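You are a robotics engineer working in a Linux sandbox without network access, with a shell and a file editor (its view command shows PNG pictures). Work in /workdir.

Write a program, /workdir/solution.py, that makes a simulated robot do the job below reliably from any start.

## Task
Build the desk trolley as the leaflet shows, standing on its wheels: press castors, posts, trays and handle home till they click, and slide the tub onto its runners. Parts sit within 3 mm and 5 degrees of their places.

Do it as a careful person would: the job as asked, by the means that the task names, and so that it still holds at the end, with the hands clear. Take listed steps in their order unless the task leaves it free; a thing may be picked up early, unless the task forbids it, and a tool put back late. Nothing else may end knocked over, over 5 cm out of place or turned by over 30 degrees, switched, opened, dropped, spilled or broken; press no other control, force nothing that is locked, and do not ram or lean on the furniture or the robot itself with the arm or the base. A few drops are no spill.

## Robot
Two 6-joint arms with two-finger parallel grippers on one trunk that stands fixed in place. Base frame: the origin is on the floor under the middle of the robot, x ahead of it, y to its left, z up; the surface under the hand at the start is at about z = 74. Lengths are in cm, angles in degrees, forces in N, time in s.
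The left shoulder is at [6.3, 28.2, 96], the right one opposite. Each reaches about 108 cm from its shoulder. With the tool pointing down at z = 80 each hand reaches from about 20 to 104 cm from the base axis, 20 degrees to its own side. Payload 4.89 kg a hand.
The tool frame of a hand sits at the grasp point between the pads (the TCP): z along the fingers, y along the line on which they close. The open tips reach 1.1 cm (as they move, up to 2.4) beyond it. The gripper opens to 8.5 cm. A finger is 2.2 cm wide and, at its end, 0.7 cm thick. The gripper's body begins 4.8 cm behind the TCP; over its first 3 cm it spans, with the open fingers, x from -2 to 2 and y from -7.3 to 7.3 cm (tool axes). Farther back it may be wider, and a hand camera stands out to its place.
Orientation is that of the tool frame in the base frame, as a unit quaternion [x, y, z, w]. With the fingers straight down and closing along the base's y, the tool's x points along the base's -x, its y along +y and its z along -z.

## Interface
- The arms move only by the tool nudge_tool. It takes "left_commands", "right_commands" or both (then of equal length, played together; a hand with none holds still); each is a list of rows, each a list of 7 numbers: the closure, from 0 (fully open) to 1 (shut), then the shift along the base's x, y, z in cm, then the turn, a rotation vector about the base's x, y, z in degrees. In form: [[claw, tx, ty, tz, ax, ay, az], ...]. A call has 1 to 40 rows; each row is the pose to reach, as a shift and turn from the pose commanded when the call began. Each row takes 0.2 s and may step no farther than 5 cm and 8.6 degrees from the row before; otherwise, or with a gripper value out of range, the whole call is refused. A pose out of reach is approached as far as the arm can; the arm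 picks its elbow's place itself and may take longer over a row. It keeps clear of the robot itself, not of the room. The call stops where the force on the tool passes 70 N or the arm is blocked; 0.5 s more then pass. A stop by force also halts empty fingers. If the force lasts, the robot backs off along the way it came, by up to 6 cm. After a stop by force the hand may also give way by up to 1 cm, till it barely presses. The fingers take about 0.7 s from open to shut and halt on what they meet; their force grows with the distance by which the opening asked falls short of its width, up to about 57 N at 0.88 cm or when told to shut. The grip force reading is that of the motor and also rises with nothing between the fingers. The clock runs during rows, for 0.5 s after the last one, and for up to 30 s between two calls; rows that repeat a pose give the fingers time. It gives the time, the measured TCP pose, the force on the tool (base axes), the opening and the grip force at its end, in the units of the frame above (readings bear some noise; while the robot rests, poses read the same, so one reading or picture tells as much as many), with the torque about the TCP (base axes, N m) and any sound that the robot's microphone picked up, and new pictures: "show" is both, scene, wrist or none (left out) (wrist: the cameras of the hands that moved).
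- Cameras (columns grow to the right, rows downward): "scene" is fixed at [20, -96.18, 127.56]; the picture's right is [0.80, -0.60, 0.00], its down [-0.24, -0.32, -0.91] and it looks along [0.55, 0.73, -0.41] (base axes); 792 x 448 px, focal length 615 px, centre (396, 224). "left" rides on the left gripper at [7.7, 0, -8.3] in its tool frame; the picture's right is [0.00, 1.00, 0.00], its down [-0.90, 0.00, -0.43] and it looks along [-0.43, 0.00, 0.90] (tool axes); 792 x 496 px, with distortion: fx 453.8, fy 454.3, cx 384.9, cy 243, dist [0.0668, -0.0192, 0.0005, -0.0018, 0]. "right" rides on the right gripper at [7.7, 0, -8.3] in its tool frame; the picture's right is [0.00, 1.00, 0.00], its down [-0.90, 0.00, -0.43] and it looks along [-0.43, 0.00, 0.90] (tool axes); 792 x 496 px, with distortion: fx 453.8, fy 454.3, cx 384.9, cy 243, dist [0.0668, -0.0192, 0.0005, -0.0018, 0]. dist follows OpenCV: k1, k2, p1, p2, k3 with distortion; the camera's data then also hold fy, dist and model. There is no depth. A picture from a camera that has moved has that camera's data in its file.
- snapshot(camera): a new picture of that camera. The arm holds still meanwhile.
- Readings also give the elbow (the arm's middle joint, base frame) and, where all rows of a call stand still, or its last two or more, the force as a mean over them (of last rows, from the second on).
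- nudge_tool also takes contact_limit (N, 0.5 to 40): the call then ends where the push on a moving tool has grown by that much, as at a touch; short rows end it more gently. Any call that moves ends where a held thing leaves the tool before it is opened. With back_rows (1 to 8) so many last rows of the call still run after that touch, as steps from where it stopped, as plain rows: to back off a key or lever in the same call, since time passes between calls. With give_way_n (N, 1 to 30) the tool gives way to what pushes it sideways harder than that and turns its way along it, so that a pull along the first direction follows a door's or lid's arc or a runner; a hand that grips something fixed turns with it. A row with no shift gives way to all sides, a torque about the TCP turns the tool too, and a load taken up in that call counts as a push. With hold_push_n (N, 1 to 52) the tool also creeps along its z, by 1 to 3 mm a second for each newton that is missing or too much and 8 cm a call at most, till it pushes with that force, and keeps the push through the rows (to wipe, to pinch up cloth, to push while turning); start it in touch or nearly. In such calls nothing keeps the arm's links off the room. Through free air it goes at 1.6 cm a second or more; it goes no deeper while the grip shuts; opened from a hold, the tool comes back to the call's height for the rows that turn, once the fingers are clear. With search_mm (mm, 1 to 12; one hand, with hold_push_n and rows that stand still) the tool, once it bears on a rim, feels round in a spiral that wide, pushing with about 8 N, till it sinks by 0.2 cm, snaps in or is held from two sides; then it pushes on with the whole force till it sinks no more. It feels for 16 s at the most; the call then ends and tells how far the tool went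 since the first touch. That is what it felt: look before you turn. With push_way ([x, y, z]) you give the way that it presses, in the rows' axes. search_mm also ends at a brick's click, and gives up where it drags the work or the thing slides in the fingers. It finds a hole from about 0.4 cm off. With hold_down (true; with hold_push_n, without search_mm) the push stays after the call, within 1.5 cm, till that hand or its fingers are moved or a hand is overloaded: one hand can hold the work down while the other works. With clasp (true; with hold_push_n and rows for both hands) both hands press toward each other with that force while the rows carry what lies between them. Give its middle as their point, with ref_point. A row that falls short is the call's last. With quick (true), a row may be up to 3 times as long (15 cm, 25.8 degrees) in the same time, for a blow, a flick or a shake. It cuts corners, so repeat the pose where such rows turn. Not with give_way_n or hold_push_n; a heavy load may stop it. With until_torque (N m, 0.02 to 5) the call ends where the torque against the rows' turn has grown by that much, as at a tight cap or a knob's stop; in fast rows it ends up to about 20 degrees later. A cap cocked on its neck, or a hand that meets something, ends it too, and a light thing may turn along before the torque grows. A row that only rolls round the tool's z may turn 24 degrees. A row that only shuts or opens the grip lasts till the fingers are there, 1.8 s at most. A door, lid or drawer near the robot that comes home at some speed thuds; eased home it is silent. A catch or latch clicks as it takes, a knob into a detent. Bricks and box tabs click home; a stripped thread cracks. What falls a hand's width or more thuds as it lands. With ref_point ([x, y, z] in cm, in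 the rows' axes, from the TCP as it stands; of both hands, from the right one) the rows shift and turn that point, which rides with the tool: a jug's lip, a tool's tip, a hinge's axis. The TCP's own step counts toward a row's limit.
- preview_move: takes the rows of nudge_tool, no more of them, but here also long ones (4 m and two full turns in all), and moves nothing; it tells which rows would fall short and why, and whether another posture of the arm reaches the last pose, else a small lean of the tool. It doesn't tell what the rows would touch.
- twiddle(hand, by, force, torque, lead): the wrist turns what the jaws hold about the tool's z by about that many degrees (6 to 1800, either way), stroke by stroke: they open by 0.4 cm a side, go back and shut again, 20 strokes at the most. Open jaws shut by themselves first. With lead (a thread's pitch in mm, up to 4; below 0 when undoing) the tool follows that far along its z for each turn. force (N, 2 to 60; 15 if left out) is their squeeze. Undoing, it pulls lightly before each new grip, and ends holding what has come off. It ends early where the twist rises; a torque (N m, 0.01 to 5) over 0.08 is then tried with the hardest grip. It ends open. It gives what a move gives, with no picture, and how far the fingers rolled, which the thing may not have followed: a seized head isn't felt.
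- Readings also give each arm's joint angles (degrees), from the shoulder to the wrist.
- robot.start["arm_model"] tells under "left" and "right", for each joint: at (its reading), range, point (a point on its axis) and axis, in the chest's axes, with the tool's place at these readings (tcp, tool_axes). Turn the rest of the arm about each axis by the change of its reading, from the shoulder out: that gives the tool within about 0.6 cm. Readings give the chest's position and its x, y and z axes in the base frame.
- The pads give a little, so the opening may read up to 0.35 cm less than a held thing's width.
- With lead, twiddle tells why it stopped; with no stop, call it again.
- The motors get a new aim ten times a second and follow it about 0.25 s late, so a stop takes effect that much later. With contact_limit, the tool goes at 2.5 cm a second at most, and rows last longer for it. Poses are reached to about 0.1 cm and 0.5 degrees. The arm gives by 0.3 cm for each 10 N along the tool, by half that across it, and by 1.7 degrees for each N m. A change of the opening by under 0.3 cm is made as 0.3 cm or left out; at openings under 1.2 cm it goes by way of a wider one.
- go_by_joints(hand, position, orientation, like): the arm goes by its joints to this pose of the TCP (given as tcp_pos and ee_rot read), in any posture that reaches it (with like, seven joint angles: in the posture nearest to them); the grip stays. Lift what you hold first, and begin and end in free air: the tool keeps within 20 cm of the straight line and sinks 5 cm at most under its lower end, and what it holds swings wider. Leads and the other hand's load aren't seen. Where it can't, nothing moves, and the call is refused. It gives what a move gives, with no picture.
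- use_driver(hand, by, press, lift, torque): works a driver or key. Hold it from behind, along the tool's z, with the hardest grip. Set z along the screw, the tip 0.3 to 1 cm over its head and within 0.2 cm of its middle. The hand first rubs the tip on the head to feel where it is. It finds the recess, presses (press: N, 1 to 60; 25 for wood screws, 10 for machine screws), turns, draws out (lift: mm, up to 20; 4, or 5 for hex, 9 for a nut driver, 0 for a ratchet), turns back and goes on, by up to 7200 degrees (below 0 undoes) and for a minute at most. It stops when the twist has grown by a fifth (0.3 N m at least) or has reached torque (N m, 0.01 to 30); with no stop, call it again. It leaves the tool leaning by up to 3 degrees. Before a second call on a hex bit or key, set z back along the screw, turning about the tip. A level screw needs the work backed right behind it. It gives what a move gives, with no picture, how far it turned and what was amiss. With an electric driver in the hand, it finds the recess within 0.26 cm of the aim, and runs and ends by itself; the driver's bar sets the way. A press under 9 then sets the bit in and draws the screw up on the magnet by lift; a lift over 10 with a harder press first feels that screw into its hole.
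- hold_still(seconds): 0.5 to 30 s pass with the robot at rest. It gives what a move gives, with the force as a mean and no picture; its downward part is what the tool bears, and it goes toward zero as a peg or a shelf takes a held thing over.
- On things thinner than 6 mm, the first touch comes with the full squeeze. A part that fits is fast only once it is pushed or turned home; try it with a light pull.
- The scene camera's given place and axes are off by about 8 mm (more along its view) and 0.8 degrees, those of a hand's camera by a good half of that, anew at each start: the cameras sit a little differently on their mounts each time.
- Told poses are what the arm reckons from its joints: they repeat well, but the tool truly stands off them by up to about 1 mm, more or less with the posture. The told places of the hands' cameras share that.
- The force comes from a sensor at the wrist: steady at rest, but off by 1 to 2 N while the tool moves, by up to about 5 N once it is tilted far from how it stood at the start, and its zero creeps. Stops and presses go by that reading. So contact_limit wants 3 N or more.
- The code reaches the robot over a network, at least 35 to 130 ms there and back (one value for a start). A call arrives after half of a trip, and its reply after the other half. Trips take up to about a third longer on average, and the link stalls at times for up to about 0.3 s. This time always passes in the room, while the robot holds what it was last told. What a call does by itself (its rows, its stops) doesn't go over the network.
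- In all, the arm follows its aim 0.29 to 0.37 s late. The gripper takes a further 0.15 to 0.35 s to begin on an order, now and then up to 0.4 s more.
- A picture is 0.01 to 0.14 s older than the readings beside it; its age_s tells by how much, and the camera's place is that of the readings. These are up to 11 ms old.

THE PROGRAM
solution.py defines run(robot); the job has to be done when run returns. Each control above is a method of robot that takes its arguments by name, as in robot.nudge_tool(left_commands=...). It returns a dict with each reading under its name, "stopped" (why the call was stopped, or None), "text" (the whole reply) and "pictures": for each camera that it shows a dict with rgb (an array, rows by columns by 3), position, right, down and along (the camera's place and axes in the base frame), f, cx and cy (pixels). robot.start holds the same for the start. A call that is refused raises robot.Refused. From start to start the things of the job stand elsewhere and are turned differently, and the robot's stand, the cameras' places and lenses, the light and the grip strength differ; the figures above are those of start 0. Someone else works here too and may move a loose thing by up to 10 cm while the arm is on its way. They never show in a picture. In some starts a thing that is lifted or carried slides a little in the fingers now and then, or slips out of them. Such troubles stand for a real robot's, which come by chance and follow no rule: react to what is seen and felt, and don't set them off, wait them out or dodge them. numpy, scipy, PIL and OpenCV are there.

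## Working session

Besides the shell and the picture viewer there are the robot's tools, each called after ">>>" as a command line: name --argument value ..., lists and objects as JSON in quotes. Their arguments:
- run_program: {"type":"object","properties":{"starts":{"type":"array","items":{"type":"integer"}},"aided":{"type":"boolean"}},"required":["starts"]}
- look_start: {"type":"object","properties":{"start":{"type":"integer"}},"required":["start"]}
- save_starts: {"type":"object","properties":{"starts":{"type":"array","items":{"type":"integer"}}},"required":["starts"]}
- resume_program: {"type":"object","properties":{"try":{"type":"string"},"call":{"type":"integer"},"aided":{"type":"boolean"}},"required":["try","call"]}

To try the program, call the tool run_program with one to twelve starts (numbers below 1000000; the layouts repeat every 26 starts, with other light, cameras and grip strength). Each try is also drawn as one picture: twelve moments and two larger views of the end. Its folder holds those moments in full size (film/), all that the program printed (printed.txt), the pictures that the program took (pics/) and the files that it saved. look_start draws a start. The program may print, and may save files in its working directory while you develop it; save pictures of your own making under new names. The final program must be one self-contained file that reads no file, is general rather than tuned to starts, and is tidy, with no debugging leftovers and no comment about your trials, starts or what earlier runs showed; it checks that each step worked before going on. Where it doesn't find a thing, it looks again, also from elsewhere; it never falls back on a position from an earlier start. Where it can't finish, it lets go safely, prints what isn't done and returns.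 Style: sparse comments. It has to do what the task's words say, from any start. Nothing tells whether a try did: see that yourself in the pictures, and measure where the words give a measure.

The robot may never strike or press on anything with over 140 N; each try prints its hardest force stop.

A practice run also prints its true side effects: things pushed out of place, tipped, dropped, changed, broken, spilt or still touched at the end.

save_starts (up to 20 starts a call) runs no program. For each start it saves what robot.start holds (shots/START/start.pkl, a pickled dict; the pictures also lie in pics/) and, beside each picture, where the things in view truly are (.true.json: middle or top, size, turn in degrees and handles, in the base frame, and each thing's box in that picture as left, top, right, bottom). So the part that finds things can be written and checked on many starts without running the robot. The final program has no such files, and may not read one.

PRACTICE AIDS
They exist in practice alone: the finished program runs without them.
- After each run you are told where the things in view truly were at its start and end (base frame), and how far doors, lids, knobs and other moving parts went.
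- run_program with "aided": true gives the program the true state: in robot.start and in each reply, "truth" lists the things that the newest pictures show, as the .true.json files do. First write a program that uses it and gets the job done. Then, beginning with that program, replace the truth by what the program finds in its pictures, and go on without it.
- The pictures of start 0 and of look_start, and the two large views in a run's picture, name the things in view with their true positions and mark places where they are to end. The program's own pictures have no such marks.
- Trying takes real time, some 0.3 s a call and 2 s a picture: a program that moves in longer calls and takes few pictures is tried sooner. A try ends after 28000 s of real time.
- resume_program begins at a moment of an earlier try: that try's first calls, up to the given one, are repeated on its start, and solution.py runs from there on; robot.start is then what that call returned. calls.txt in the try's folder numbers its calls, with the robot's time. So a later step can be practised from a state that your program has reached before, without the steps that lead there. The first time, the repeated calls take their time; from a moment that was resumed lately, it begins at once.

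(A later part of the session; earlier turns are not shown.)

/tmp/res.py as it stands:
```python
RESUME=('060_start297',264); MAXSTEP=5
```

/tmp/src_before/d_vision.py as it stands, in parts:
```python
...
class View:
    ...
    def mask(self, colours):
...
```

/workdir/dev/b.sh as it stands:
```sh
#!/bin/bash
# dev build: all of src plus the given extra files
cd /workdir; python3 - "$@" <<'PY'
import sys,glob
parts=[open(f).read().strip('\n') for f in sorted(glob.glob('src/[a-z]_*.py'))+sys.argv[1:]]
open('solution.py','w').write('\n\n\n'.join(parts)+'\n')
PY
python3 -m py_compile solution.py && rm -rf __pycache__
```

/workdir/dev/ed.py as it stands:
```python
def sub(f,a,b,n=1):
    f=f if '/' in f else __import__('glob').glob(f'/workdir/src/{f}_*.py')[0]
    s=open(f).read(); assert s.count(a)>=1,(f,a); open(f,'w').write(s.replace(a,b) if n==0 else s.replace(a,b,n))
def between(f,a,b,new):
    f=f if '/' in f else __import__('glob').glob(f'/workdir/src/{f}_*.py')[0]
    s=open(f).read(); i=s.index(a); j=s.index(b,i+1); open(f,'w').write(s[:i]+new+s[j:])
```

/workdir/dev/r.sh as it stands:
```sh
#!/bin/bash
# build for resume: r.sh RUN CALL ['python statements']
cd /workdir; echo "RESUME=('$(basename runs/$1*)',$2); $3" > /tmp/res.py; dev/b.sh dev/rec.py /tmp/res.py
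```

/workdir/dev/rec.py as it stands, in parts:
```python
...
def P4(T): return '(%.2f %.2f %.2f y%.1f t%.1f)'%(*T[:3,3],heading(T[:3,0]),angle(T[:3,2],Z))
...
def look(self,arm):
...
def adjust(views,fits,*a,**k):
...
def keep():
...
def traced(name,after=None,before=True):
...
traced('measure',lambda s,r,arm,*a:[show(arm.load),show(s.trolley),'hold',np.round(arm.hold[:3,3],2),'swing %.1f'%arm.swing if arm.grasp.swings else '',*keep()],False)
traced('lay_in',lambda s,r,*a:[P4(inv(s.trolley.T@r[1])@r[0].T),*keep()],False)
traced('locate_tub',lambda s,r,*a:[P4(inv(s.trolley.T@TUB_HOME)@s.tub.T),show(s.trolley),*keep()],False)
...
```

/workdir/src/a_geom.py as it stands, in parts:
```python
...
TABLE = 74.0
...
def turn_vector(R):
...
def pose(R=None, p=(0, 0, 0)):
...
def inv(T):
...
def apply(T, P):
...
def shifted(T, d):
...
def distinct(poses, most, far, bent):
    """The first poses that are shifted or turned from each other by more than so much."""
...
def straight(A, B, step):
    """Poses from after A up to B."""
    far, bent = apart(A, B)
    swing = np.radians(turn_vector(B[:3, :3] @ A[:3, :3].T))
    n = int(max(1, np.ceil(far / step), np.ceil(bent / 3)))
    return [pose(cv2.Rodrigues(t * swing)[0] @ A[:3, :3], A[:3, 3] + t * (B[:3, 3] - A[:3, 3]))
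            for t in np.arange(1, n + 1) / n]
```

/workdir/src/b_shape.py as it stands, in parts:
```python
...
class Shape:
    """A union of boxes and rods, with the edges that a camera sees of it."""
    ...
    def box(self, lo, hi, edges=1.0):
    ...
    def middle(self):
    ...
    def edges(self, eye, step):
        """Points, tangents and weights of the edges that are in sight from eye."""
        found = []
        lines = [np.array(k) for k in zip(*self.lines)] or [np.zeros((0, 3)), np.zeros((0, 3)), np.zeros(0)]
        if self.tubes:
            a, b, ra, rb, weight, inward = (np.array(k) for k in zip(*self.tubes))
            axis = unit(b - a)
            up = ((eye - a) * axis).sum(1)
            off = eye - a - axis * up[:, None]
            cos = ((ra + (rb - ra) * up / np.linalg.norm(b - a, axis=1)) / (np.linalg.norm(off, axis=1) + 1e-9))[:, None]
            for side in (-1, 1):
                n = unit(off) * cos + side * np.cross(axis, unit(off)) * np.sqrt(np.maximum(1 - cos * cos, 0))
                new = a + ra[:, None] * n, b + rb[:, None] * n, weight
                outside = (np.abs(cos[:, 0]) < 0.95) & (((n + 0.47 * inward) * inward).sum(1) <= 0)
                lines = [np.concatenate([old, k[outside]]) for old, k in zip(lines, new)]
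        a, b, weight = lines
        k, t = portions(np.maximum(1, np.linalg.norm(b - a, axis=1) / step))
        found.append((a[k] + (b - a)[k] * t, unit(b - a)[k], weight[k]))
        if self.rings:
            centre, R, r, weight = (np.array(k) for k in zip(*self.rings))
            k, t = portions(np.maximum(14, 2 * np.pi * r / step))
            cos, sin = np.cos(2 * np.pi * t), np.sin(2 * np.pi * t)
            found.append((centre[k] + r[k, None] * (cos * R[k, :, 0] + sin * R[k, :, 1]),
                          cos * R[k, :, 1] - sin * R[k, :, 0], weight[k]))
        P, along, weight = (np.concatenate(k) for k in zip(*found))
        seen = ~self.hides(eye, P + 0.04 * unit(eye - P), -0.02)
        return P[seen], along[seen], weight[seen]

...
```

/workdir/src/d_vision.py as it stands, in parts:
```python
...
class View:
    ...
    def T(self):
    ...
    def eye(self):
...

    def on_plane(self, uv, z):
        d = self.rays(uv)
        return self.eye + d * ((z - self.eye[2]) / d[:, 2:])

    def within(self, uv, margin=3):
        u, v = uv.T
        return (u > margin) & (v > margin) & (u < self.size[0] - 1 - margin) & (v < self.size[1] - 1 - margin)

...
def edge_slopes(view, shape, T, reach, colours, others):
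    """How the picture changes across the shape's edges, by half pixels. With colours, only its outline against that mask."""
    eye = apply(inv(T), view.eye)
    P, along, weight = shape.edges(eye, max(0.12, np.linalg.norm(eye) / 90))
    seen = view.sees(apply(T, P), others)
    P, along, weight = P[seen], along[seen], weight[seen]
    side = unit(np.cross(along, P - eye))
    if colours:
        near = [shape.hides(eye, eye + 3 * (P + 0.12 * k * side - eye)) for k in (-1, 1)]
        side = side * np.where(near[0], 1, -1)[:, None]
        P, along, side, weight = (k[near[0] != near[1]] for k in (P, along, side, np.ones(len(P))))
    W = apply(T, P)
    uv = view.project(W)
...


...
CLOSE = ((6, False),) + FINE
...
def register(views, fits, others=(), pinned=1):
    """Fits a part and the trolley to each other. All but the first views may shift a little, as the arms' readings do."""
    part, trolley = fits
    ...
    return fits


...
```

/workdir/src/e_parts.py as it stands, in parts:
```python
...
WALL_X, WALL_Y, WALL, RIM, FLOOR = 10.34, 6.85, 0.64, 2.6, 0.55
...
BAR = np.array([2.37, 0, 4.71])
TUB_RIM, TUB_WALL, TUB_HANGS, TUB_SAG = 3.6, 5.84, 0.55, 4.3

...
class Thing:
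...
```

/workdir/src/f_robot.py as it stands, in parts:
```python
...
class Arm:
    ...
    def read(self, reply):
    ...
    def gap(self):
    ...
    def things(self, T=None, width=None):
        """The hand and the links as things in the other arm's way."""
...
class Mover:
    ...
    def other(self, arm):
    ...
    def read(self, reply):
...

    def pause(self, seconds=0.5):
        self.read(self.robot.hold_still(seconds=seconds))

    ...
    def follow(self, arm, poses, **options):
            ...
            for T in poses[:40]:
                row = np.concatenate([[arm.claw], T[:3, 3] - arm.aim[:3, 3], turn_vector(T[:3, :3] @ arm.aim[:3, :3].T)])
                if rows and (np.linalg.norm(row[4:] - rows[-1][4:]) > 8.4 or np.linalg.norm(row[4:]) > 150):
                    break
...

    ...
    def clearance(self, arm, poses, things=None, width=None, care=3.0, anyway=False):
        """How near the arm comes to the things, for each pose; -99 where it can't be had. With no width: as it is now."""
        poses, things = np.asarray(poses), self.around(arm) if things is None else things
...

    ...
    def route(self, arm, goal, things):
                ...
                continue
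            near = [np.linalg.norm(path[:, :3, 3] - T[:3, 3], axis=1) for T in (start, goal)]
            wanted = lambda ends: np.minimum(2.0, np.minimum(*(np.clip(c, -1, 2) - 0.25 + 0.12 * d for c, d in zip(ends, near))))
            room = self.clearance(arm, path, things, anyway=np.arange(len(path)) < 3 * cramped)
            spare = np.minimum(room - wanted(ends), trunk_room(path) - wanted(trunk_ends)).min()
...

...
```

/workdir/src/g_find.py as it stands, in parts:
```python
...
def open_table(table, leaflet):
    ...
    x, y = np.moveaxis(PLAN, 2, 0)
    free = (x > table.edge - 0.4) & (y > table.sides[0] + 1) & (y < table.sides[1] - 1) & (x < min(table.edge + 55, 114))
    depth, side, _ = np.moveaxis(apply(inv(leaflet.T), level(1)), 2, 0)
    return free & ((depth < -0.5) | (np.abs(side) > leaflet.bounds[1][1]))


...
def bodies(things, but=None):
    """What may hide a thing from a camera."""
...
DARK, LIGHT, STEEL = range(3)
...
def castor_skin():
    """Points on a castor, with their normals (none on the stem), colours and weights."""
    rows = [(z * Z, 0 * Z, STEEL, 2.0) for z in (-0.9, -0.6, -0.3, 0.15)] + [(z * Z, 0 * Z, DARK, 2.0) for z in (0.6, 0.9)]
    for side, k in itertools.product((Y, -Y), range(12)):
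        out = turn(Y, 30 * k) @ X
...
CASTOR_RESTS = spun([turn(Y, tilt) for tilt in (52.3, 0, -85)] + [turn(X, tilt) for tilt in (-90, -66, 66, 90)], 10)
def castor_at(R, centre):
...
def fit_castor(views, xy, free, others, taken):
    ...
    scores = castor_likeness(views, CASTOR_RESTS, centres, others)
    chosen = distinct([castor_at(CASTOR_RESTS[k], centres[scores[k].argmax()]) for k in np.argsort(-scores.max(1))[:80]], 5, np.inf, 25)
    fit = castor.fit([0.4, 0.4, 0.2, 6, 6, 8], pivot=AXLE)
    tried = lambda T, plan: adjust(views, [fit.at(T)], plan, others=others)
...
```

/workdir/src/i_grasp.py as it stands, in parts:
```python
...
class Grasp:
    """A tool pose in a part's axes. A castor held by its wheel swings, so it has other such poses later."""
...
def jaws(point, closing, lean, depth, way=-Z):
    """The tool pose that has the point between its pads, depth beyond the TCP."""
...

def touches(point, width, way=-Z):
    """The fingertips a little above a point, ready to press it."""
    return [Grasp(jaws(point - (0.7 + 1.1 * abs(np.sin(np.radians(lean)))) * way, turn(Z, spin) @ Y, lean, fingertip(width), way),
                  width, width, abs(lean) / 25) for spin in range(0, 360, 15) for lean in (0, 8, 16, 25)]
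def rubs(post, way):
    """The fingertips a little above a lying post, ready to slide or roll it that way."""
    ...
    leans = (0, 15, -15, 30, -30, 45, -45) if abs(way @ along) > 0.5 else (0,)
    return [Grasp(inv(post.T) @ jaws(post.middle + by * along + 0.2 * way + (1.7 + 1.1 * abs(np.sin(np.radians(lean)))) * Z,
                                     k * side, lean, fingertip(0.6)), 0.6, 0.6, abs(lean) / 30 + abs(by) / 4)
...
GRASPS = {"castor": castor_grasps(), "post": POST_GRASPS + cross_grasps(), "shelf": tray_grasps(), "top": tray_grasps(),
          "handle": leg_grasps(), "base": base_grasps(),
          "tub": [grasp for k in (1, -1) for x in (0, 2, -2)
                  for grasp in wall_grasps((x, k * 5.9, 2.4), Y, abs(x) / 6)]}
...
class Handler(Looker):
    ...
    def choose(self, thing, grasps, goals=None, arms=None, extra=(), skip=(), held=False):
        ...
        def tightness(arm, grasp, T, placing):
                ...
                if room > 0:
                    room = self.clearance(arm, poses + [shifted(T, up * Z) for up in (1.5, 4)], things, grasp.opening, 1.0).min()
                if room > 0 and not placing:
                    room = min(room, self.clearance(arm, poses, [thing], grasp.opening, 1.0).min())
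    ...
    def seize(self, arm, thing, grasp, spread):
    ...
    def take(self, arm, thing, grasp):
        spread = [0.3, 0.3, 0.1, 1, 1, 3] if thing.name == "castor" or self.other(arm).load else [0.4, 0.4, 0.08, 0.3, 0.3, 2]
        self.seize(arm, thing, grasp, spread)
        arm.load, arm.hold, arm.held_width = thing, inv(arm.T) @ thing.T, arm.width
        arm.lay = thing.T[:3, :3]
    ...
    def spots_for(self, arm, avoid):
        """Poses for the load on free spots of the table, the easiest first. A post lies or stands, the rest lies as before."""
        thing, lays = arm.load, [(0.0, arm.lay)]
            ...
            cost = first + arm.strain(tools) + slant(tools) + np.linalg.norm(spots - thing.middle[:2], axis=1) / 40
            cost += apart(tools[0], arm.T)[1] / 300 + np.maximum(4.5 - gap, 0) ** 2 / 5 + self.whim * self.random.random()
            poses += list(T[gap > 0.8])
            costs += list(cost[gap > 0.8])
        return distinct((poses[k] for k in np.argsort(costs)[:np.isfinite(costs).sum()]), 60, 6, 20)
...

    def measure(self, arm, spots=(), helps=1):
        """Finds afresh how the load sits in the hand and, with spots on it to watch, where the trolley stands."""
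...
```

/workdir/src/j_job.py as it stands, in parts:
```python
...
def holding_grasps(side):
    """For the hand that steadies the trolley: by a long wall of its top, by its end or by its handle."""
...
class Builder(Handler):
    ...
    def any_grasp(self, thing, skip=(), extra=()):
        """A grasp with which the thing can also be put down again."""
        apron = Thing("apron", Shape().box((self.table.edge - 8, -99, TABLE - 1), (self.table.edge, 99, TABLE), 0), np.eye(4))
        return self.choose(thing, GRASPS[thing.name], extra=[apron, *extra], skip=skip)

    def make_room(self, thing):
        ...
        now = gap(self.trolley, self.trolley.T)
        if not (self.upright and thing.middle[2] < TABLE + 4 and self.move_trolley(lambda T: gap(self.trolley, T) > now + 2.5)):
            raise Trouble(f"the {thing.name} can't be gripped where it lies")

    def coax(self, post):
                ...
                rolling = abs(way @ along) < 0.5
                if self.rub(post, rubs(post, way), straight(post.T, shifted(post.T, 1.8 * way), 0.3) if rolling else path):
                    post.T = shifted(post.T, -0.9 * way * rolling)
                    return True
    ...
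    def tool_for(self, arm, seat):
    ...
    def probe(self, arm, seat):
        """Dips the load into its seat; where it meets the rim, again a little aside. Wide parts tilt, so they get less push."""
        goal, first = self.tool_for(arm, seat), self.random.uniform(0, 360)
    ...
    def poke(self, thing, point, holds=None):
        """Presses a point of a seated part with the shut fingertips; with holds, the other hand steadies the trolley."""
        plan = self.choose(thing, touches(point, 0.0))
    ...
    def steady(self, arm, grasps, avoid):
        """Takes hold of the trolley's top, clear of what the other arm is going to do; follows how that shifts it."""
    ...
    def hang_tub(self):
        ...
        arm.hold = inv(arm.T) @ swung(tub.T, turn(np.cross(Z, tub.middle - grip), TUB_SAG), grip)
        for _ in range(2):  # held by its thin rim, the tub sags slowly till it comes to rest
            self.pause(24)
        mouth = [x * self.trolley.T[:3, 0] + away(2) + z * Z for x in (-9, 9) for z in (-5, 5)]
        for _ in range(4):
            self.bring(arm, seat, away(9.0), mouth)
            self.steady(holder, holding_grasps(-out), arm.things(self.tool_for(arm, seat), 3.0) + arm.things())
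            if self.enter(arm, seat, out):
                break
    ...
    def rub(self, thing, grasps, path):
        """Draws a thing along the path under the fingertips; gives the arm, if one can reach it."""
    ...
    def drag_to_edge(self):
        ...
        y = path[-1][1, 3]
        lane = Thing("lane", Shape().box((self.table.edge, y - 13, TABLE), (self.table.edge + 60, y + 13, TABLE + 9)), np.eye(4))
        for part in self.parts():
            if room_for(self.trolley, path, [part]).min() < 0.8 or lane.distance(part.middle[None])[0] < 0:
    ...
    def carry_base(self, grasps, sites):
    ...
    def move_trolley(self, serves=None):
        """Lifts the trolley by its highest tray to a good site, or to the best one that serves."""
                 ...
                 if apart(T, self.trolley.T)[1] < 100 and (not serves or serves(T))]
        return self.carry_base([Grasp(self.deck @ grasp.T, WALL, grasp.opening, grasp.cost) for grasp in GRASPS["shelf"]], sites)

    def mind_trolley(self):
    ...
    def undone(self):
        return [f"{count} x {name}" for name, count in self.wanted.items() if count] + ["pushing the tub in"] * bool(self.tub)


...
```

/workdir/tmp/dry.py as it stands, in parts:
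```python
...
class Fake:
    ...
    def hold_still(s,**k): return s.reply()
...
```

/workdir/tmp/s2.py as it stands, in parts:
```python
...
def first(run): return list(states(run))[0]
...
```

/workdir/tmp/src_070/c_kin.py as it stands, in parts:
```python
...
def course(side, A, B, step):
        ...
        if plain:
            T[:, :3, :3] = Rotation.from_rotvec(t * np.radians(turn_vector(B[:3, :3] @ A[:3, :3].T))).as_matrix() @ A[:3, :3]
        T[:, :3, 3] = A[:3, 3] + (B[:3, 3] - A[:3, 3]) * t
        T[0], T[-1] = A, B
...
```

```bash
cd /workdir; PYTHONPATH=dev python3 - <<'E'
from ed import *
sub('b','''            cos = ((ra + (rb - ra) * up / np.linalg.norm(b - a, axis=1)) / (np.linalg.norm(off, axis=1) + 1e-9))[:, None]
''','''            radius = ra + (rb - ra) * up / np.linalg.norm(b - a, axis=1)
            cos = (radius / (np.linalg.norm(off, axis=1) + 1e-9))[:, None]
''')
sub('c','''            T[:, :3, :3] = Rotation.from_rotvec(t * np.radians(turn_vector(B[:3, :3] @ A[:3, :3].T))).as_matrix() @ A[:3, :3]
''','''            swing = np.radians(turn_vector(B[:3, :3] @ A[:3, :3].T))
            T[:, :3, :3] = Rotation.from_rotvec(t * swing).as_matrix() @ A[:3, :3]
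''')
sub('d','''How the picture changes across the shape's edges, by half pixels. With colours, only its outline against that mask.''','''How the picture changes across the shape's edges, by half pixels. With colours: their mask, at the outline.''')
sub('d','''All but the first views may shift a little, as the arms' readings do.''','''All but the first views may shift, as the arms' readings do.''')
between('d','    def on_plane(','    def within(','')
sub('f','''                row = np.concatenate([[arm.claw], T[:3, 3] - arm.aim[:3, 3], turn_vector(T[:3, :3] @ arm.aim[:3, :3].T)])
''','''                row = np.hstack([arm.claw, T[:3, 3] - arm.aim[:3, 3], turn_vector(T[:3, :3] @ arm.aim[:3, :3].T)])
''')
sub('f','''How near the arm comes to the things, for each pose; -99 where it can't be had. With no width: as it is now.''','''For each pose, how near the arm comes to the things; -99 if out of reach. With no width: as it is now.''')
sub('f','''            wanted = lambda ends: np.minimum(2.0, np.minimum(*(np.clip(c, -1, 2) - 0.25 + 0.12 * d for c, d in zip(ends, near))))
''','''            wanted = lambda ends: (np.clip(ends, -1, 2)[:, None] - 0.25 + 0.12 * near).min(0).clip(None, 2.0)
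''')
sub('f','''            near = [np.linalg.norm(path[:, :3, 3] - T[:3, 3], axis=1) for T in (start, goal)]''','''            near = np.array([np.linalg.norm(path[:, :3, 3] - T[:3, 3], axis=1) for T in (start, goal)])''')
sub('g','''    free = (x > table.edge - 0.4) & (y > table.sides[0] + 1) & (y < table.sides[1] - 1) & (x < min(table.edge + 55, 114))
''','''    free = (x > table.edge - 0.4) & (x < min(table.edge + 55, 114))
    free &= (y > table.sides[0] + 1) & (y < table.sides[1] - 1)
''')
sub('g','''(-0.9, -0.6, -0.3, 0.15)] + [(z * Z, 0 * Z, DARK, 2.0) for z in (0.6, 0.9)]''','''(-0.9, -0.6, -0.3, 0.15)]
    rows += [(z * Z, 0 * Z, DARK, 2.0) for z in (0.6, 0.9)]''')
sub('g','''    chosen = distinct([castor_at(CASTOR_RESTS[k], centres[scores[k].argmax()]) for k in np.argsort(-scores.max(1))[:80]], 5, np.inf, 25)
''','''    best = np.argsort(-scores.max(1))[:80]
    chosen = distinct([castor_at(CASTOR_RESTS[k], centres[scores[k].argmax()]) for k in best], 5, np.inf, 25)
''')
sub('i','''def touches(point, width, way=-Z):''','''def stand_off(lean):
    """How far from a surface the middle of the leaning fingertips keeps, so that their corner is clear of it."""
    return 0.7 + 1.1 * abs(np.sin(np.radians(lean)))


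def touches(point, width, way=-Z):''')
sub('i','''jaws(point - (0.7 + 1.1 * abs(np.sin(np.radians(lean)))) * way,''','''jaws(point - stand_off(lean) * way,''')
sub('i','''(1.7 + 1.1 * abs(np.sin(np.radians(lean)))) * Z,''','''(1 + stand_off(lean)) * Z,''')
sub('i','''                    room = self.clearance(arm, poses + [shifted(T, up * Z) for up in (1.5, 4)], things, grasp.opening, 1.0).min()
''','''                    lifts = [shifted(T, up * Z) for up in (1.5, 4)]
                    room = self.clearance(arm, poses + lifts, things, grasp.opening, 1.0).min()
''')
sub('i','''        spread = [0.3, 0.3, 0.1, 1, 1, 3] if thing.name == "castor" or self.other(arm).load else [0.4, 0.4, 0.08, 0.3, 0.3, 2]
        self.seize(arm, thing, grasp, spread)
''','''        may_tilt = thing.name == "castor" or self.other(arm).load
        self.seize(arm, thing, grasp, [0.3, 0.3, 0.1, 1, 1, 3] if may_tilt else [0.4, 0.4, 0.08, 0.3, 0.3, 2])
''')
sub('i','''Poses for the load on free spots of the table, the easiest first. A post lies or stands, the rest lies as before.''','''Free places for the load on the table, the easiest first. A post lies or stands, the rest lies as before.''')
sub('i','''np.maximum(4.5 - gap, 0) ** 2 / 5 + self.whim * self.random.random()
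''','''np.maximum(4.5 - gap, 0) ** 2 / 5
            cost += self.whim * self.random.random()
''')
sub('j','''        apron = Thing("apron", Shape().box((self.table.edge - 8, -99, TABLE - 1), (self.table.edge, 99, TABLE), 0), np.eye(4))
''','''        apron = Thing("apron", Shape().box((-8, -99, -1), (0, 99, 0), 0), pose(None, (self.table.edge, 0, TABLE)))
''')
sub('j','''        if not (self.upright and thing.middle[2] < TABLE + 4 and self.move_trolley(lambda T: gap(self.trolley, T) > now + 2.5)):
''','''        farther = lambda T: gap(self.trolley, T) > now + 2.5
        if not (self.upright and thing.middle[2] < TABLE + 4 and self.move_trolley(farther)):
''')
sub('j','''                if self.rub(post, rubs(post, way), straight(post.T, shifted(post.T, 1.8 * way), 0.3) if rolling else path):
''','''                stroke = straight(post.T, shifted(post.T, 1.8 * way), 0.3) if rolling else path
                if self.rub(post, rubs(post, way), stroke):
''')
sub('j','''Dips the load into its seat; where it meets the rim, again a little aside. Wide parts tilt, so they get less push.''','''Dips the load into its seat; where it meets the rim, again a little aside. Wide parts get less push.''')
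sub('j','''Presses a point of a seated part with the shut fingertips; with holds, the other hand steadies the trolley.''','''Presses a point of a seated part with the fingertips; with holds, the other hand steadies the trolley.''')
sub('j','''        lane = Thing("lane", Shape().box((self.table.edge, y - 13, TABLE), (self.table.edge + 60, y + 13, TABLE + 9)), np.eye(4))
''','''        lane = Thing("lane", Shape().box((0, -13, 0), (60, 13, 9)), pose(None, (self.table.edge, y, TABLE)))
''')
sub('j','''        return self.carry_base([Grasp(self.deck @ grasp.T, WALL, grasp.opening, grasp.cost) for grasp in GRASPS["shelf"]], sites)
''','''        grasps = [Grasp(self.deck @ grasp.T, WALL, grasp.opening, grasp.cost) for grasp in GRASPS["shelf"]]
        return self.carry_base(grasps, sites)
''')
sub('j','''        return [f"{count} x {name}" for name, count in self.wanted.items() if count] + ["pushing the tub in"] * bool(self.tub)
''','''        parts = [f"{count} x {name}" for name, count in self.wanted.items() if count]
        return parts + ["pushing the tub in"] * bool(self.tub)
''')
# the tub: look at how it sits instead of waiting
sub('e','TUB_RIM, TUB_WALL, TUB_HANGS, TUB_SAG = 3.6, 5.84, 0.55, 4.3','TUB_RIM, TUB_WALL, TUB_HANGS, TUB_SAG = 3.6, 5.84, 0.55, 3.3')
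sub('j','''        for _ in range(2):  # held by its thin rim, the tub sags slowly till it comes to rest
            self.pause(24)
''','')
sub('j','''            self.steady(holder, holding_grasps(-out), arm.things(self.tool_for(arm, seat), 3.0) + arm.things())
''','''            before = self.seen_hold(arm)
            self.steady(holder, holding_grasps(-out), arm.things(self.tool_for(arm, seat), 3.0) + arm.things())
            arm.hold = self.seen_hold(arm) @ inv(before) @ arm.hold
''')
sub('i','''    def measure(self, arm, spots=(), helps=1):''','''    def seen_hold(self, arm):
        """How the load sits in the hand, by that hand's camera alone: enough to follow a change."""
        thing = arm.load
        fit = thing.fit([0.15, 0.03, 0.15, 1.5, 1.5, 0.3], axes=arm.T[:3, :3], pivot=apply(inv(arm.hold), 1.2 * Z))
        return inv(arm.T) @ adjust([self.look(arm)], [fit], CLOSE, others=bodies(self.things, thing)).T

    def measure(self, arm, spots=(), helps=1):''')
sub('f','''    def pause(self, seconds=0.5):
        self.read(self.robot.hold_still(seconds=seconds))''','''    def pause(self):
        self.read(self.robot.hold_still(seconds=0.5))''')
sub('dev/rec.py',"traced('lay_in'","traced('seen_hold',lambda s,r,arm:[P4(arm.T@r),P4(inv(arm.hold)@r),np.round(turn_vector(r[:3,:3]@arm.hold[:3,:3].T),2),*keep()],False)\ntraced('enter',lambda s,r,*a:[r],False)\ntraced('lay_in'")
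E
awk 'length>120 {print FILENAME":"FNR":"length": "$0}' src/*.py; grep -n "pause(" src/*.py; grep -n "^def pose" -A8 src/a_geom.py; cd tmp; OMP_NUM_THREADS=1 QUICK=1 timeout 500 python3 d3.py 3 2>&1 | tail -5 | cut -c1-200
```

```text
src/f_robot.py:124:    def pause(self):
src/f_robot.py:292:            self.pause()
src/i_grasp.py:329:        self.pause()
src/j_job.py:327:        self.pause()
src/j_job.py:331:            self.pause()
src/j_job.py:406:            self.pause()
53:def pose(R=None, p=(0, 0, 0)):
54-    T = np.eye(4)
55-    T[:3, 3] = p
56-    if R is not None:
57-        T[:3, :3] = R
58-    return T
59-
60-
61-def flat(x, y, z, yaw):
3  caR caR caR caR tu+clr:hanR+put+dragLL<19,-6,-90> trL trR haR+pass haR pu 341 13s
```

```bash
cd /workdir; dev/r.sh 070_start358 702 "MAXSTEP=18; WATCH=('tub',)"
```

```text
(no output)
```

>>> resume_program --try "070_start358" --call 702 --aided true

```text
start 358: the program ran to its end; ended at 1403 s after 74 calls; force stops 0; side effects: none; picture: runs/071_start358/film.png
truly, at the start (base frame, cm): desk trolley base middle [76.5, -11.5, 75.3], turned -90.0 degrees; small hanging tub middle [66.3, -52.5, 75.8], turned 91.0 degrees; small castor middle [59.5, -41.2, 74.7], turned -6.0 degrees; small castor middle [65.8, -12.7, 74.7], turned -162.0 degrees; small castor middle [59.8, -15.7, 74.7], turned 167.0 degrees; small castor middle [69.3, -41.3, 74.7], turned 175.0 degrees; short post middle [59.6, 27.4, 79.5], turned -84.0 degrees; short post middle [60.1, 22.4, 79.5], turned -84.0 degrees; short post middle [60.6, 17.4, 79.5], turned -84.0 degrees; short post middle [61.1, 12.5, 79.5], turned -84.0 degrees; desk trolley shelf middle [91.8, 31.9, 75.3], turned -159.0 degrees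; desk trolley top middle [88.8, -51.1, 75.8], turned -13.0 degrees; small push handle middle [85.5, 12.0, 75.7], turned -56.0 degrees; short post middle [65.0, 27.9, 79.5], turned -84.0 degrees; short post middle [65.5, 22.9, 79.5], turned -84.0 degrees; short post middle [66.0, 18.0, 79.5], turned -84.0 degrees
truly, at the end (base frame, cm): desk trolley base middle [74.1, -11.5, 80.4], turned 92.0 degrees; small hanging tub middle [74.0, -11.5, 97.0], turned 92.0 degrees; small castor middle [68.1, -2.4, 78.2], turned 130.0 degrees; small castor middle [68.6, -20.8, 78.2], turned -136.0 degrees; short post middle [68.1, -2.4, 95.5], turned -170.0 degrees; short post middle [68.6, -20.8, 95.5], turned 97.0 degrees; short post middle [68.1, -2.4, 85.4], turned 130.0 degrees; short post middle [68.6, -20.8, 85.4], turned -144.0 degrees; desk trolley shelf middle [74.1, -11.5, 90.5], turned -88.0 degrees; desk trolley top middle [74.1, -11.5, 100.1], turned -89.0 degrees; small push handle middle [74.3, -21.9, 104.4], turned -89.0 degrees; short post middle [80.0, -20.5, 95.5], turned 127.0 degrees; short post middle [80.0, -20.5, 85.4], turned -23.0 degrees; castor block middle [64.5, -32.0, 74.8], turned -90.0 degrees; post block middle [63.1, 20.2, 74.9], turned -84.0 degrees; small castor hood middle [68.1, -20.3, 76.2], turned to 93.2 degrees (shut 0.0, open 360.0)
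truly, parts that move: small castor hood turns from 0 (shut) to 360 (open) degrees: 93.2 at the start, 93.2 to 93.2 on the way, 93.2 at the end
The trolley is built.
```

```bash
cd /workdir; cut -c1-220 runs/071_start358/log.txt
```

```text
[702 p0 1s] == step 17 wall 748
[702 p0 1s] hang_tub
[702 p0 2s]    inspect -> tub(66.31 -52.54 73.99 y91.2 t0.0) pics [] scores []
[706 p0 3s]      truth right [('small hangin', [66.3, -52.5, 75.8], 91.0, 0)]
[710 p1 3s]    approach -> right tub(66.33 -52.45 74.00 y91.1 t0.2) G(w0.6 o3.0 c0.45) tool (60.49 -52.79 78.94 y91.0 t175.3) pics [0] scores [0.91]
[712 p1 3s]    close -> 0.67
[720 p1 4s]      truth right [('small hangin', [58.7, -11.7, 97.3], 91.0, 0)]
[722 p2 4s]      truth left [('small hangin', [58.7, -11.7, 97.3], 91.0, 0)]
[724 p3 5s]      truth left [('small hangin', [58.7, -11.7, 97.2], 91.0, 0)]
[724 p4 6s]    measure -> tub(58.71 -11.70 95.42 y91.3 t0.4) base(74.01 -11.45 79.11 y-88.6 t0.1) hold [-0.23  5.68  5.31]  pics [1, 2, 3] scores [0.74, 0.75]
[728 p4 6s]      truth right [('small hangin', [59.8, -11.9, 97.3], 91.0, 1)]
[728 p5 6s]    seen_hold -> (59.90 -11.83 95.64 y91.4 t0.3) (-0.01 0.01 0.15 y-0.1 t0.4) [ 0.04 -0.36  0.03] pics [4] scores [0.8]
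[728 p5 6s] steady left  
[731 p5 6s]      truth left [('small hangin', [59.8, -11.9, 97.2], 92.0, 1)]
[735 p6 7s]    approach -> left base(73.98 -11.52 79.11 y-88.8 t0.1) G(w0.6 o3.0 c0.29) tool (73.59 -1.46 102.84 y1.6 t175.2) pics [5] scores [0.79]
[736 p6 7s]      truth left [('small hangin', [59.8, -11.8, 97.2], 92.0, 1)]
[738 p7 7s]    close -> 0.63
[739 p7 7s]      truth left [('small hangin', [59.8, -11.8, 97.2], 92.0, 1)]
[739 p8 7s]    steady -> base(74.02 -11.43 79.12 y-88.5 t0.1) pics [7] scores [0.64]
[740 p8 7s]      truth right [('small hangin', [59.8, -11.8, 97.2], 92.0, 1)]
[740 p9 7s]    seen_hold -> (59.83 -11.78 95.57 y91.9 t0.7) (0.01 0.03 0.12 y0.1 t0.5) [ 0.37 -0.34 -0.06] pics [8] scores [0.8]
[752 p9 7s]    enter -> True
[754 p9 7s] == step 18 wall 835
[754 p9 7s] push_tub
[757 p9 7s]      truth right [('small hangin', [68.8, -11.7, 97.0], 92.0, 0)]
[759 p10 7s]      truth right [('small hangin', [68.8, -11.7, 97.0], 91.0, 0)]
[759 p11 8s]    locate_tub -> (0.11 -5.26 0.08 y-0.0 t0.2) base(73.99 -11.38 79.17 y-88.4 t0.1) pics [9, 10] scores [0.79, 0.71]
[769 p11 9s]      truth right [('small hangin', [74.0, -11.5, 97.0], 92.0, 0)]
[771 p12 9s]      truth right [('small hangin', [74.0, -11.5, 97.0], 92.0, 0)]
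[771 p13 10s]    locate_tub -> (-0.02 -0.03 0.04 y0.1 t0.1) base(74.02 -11.41 79.14 y-88.5 t0.3) pics [11, 12] scores [0.74, 0.69]
[776 p13 10s] end
```

```bash
cd /workdir; dev/b.sh dev/rec.py; rm -rf tmp/src_072; cp -r src tmp/src_072
```

```text
(no output)
```

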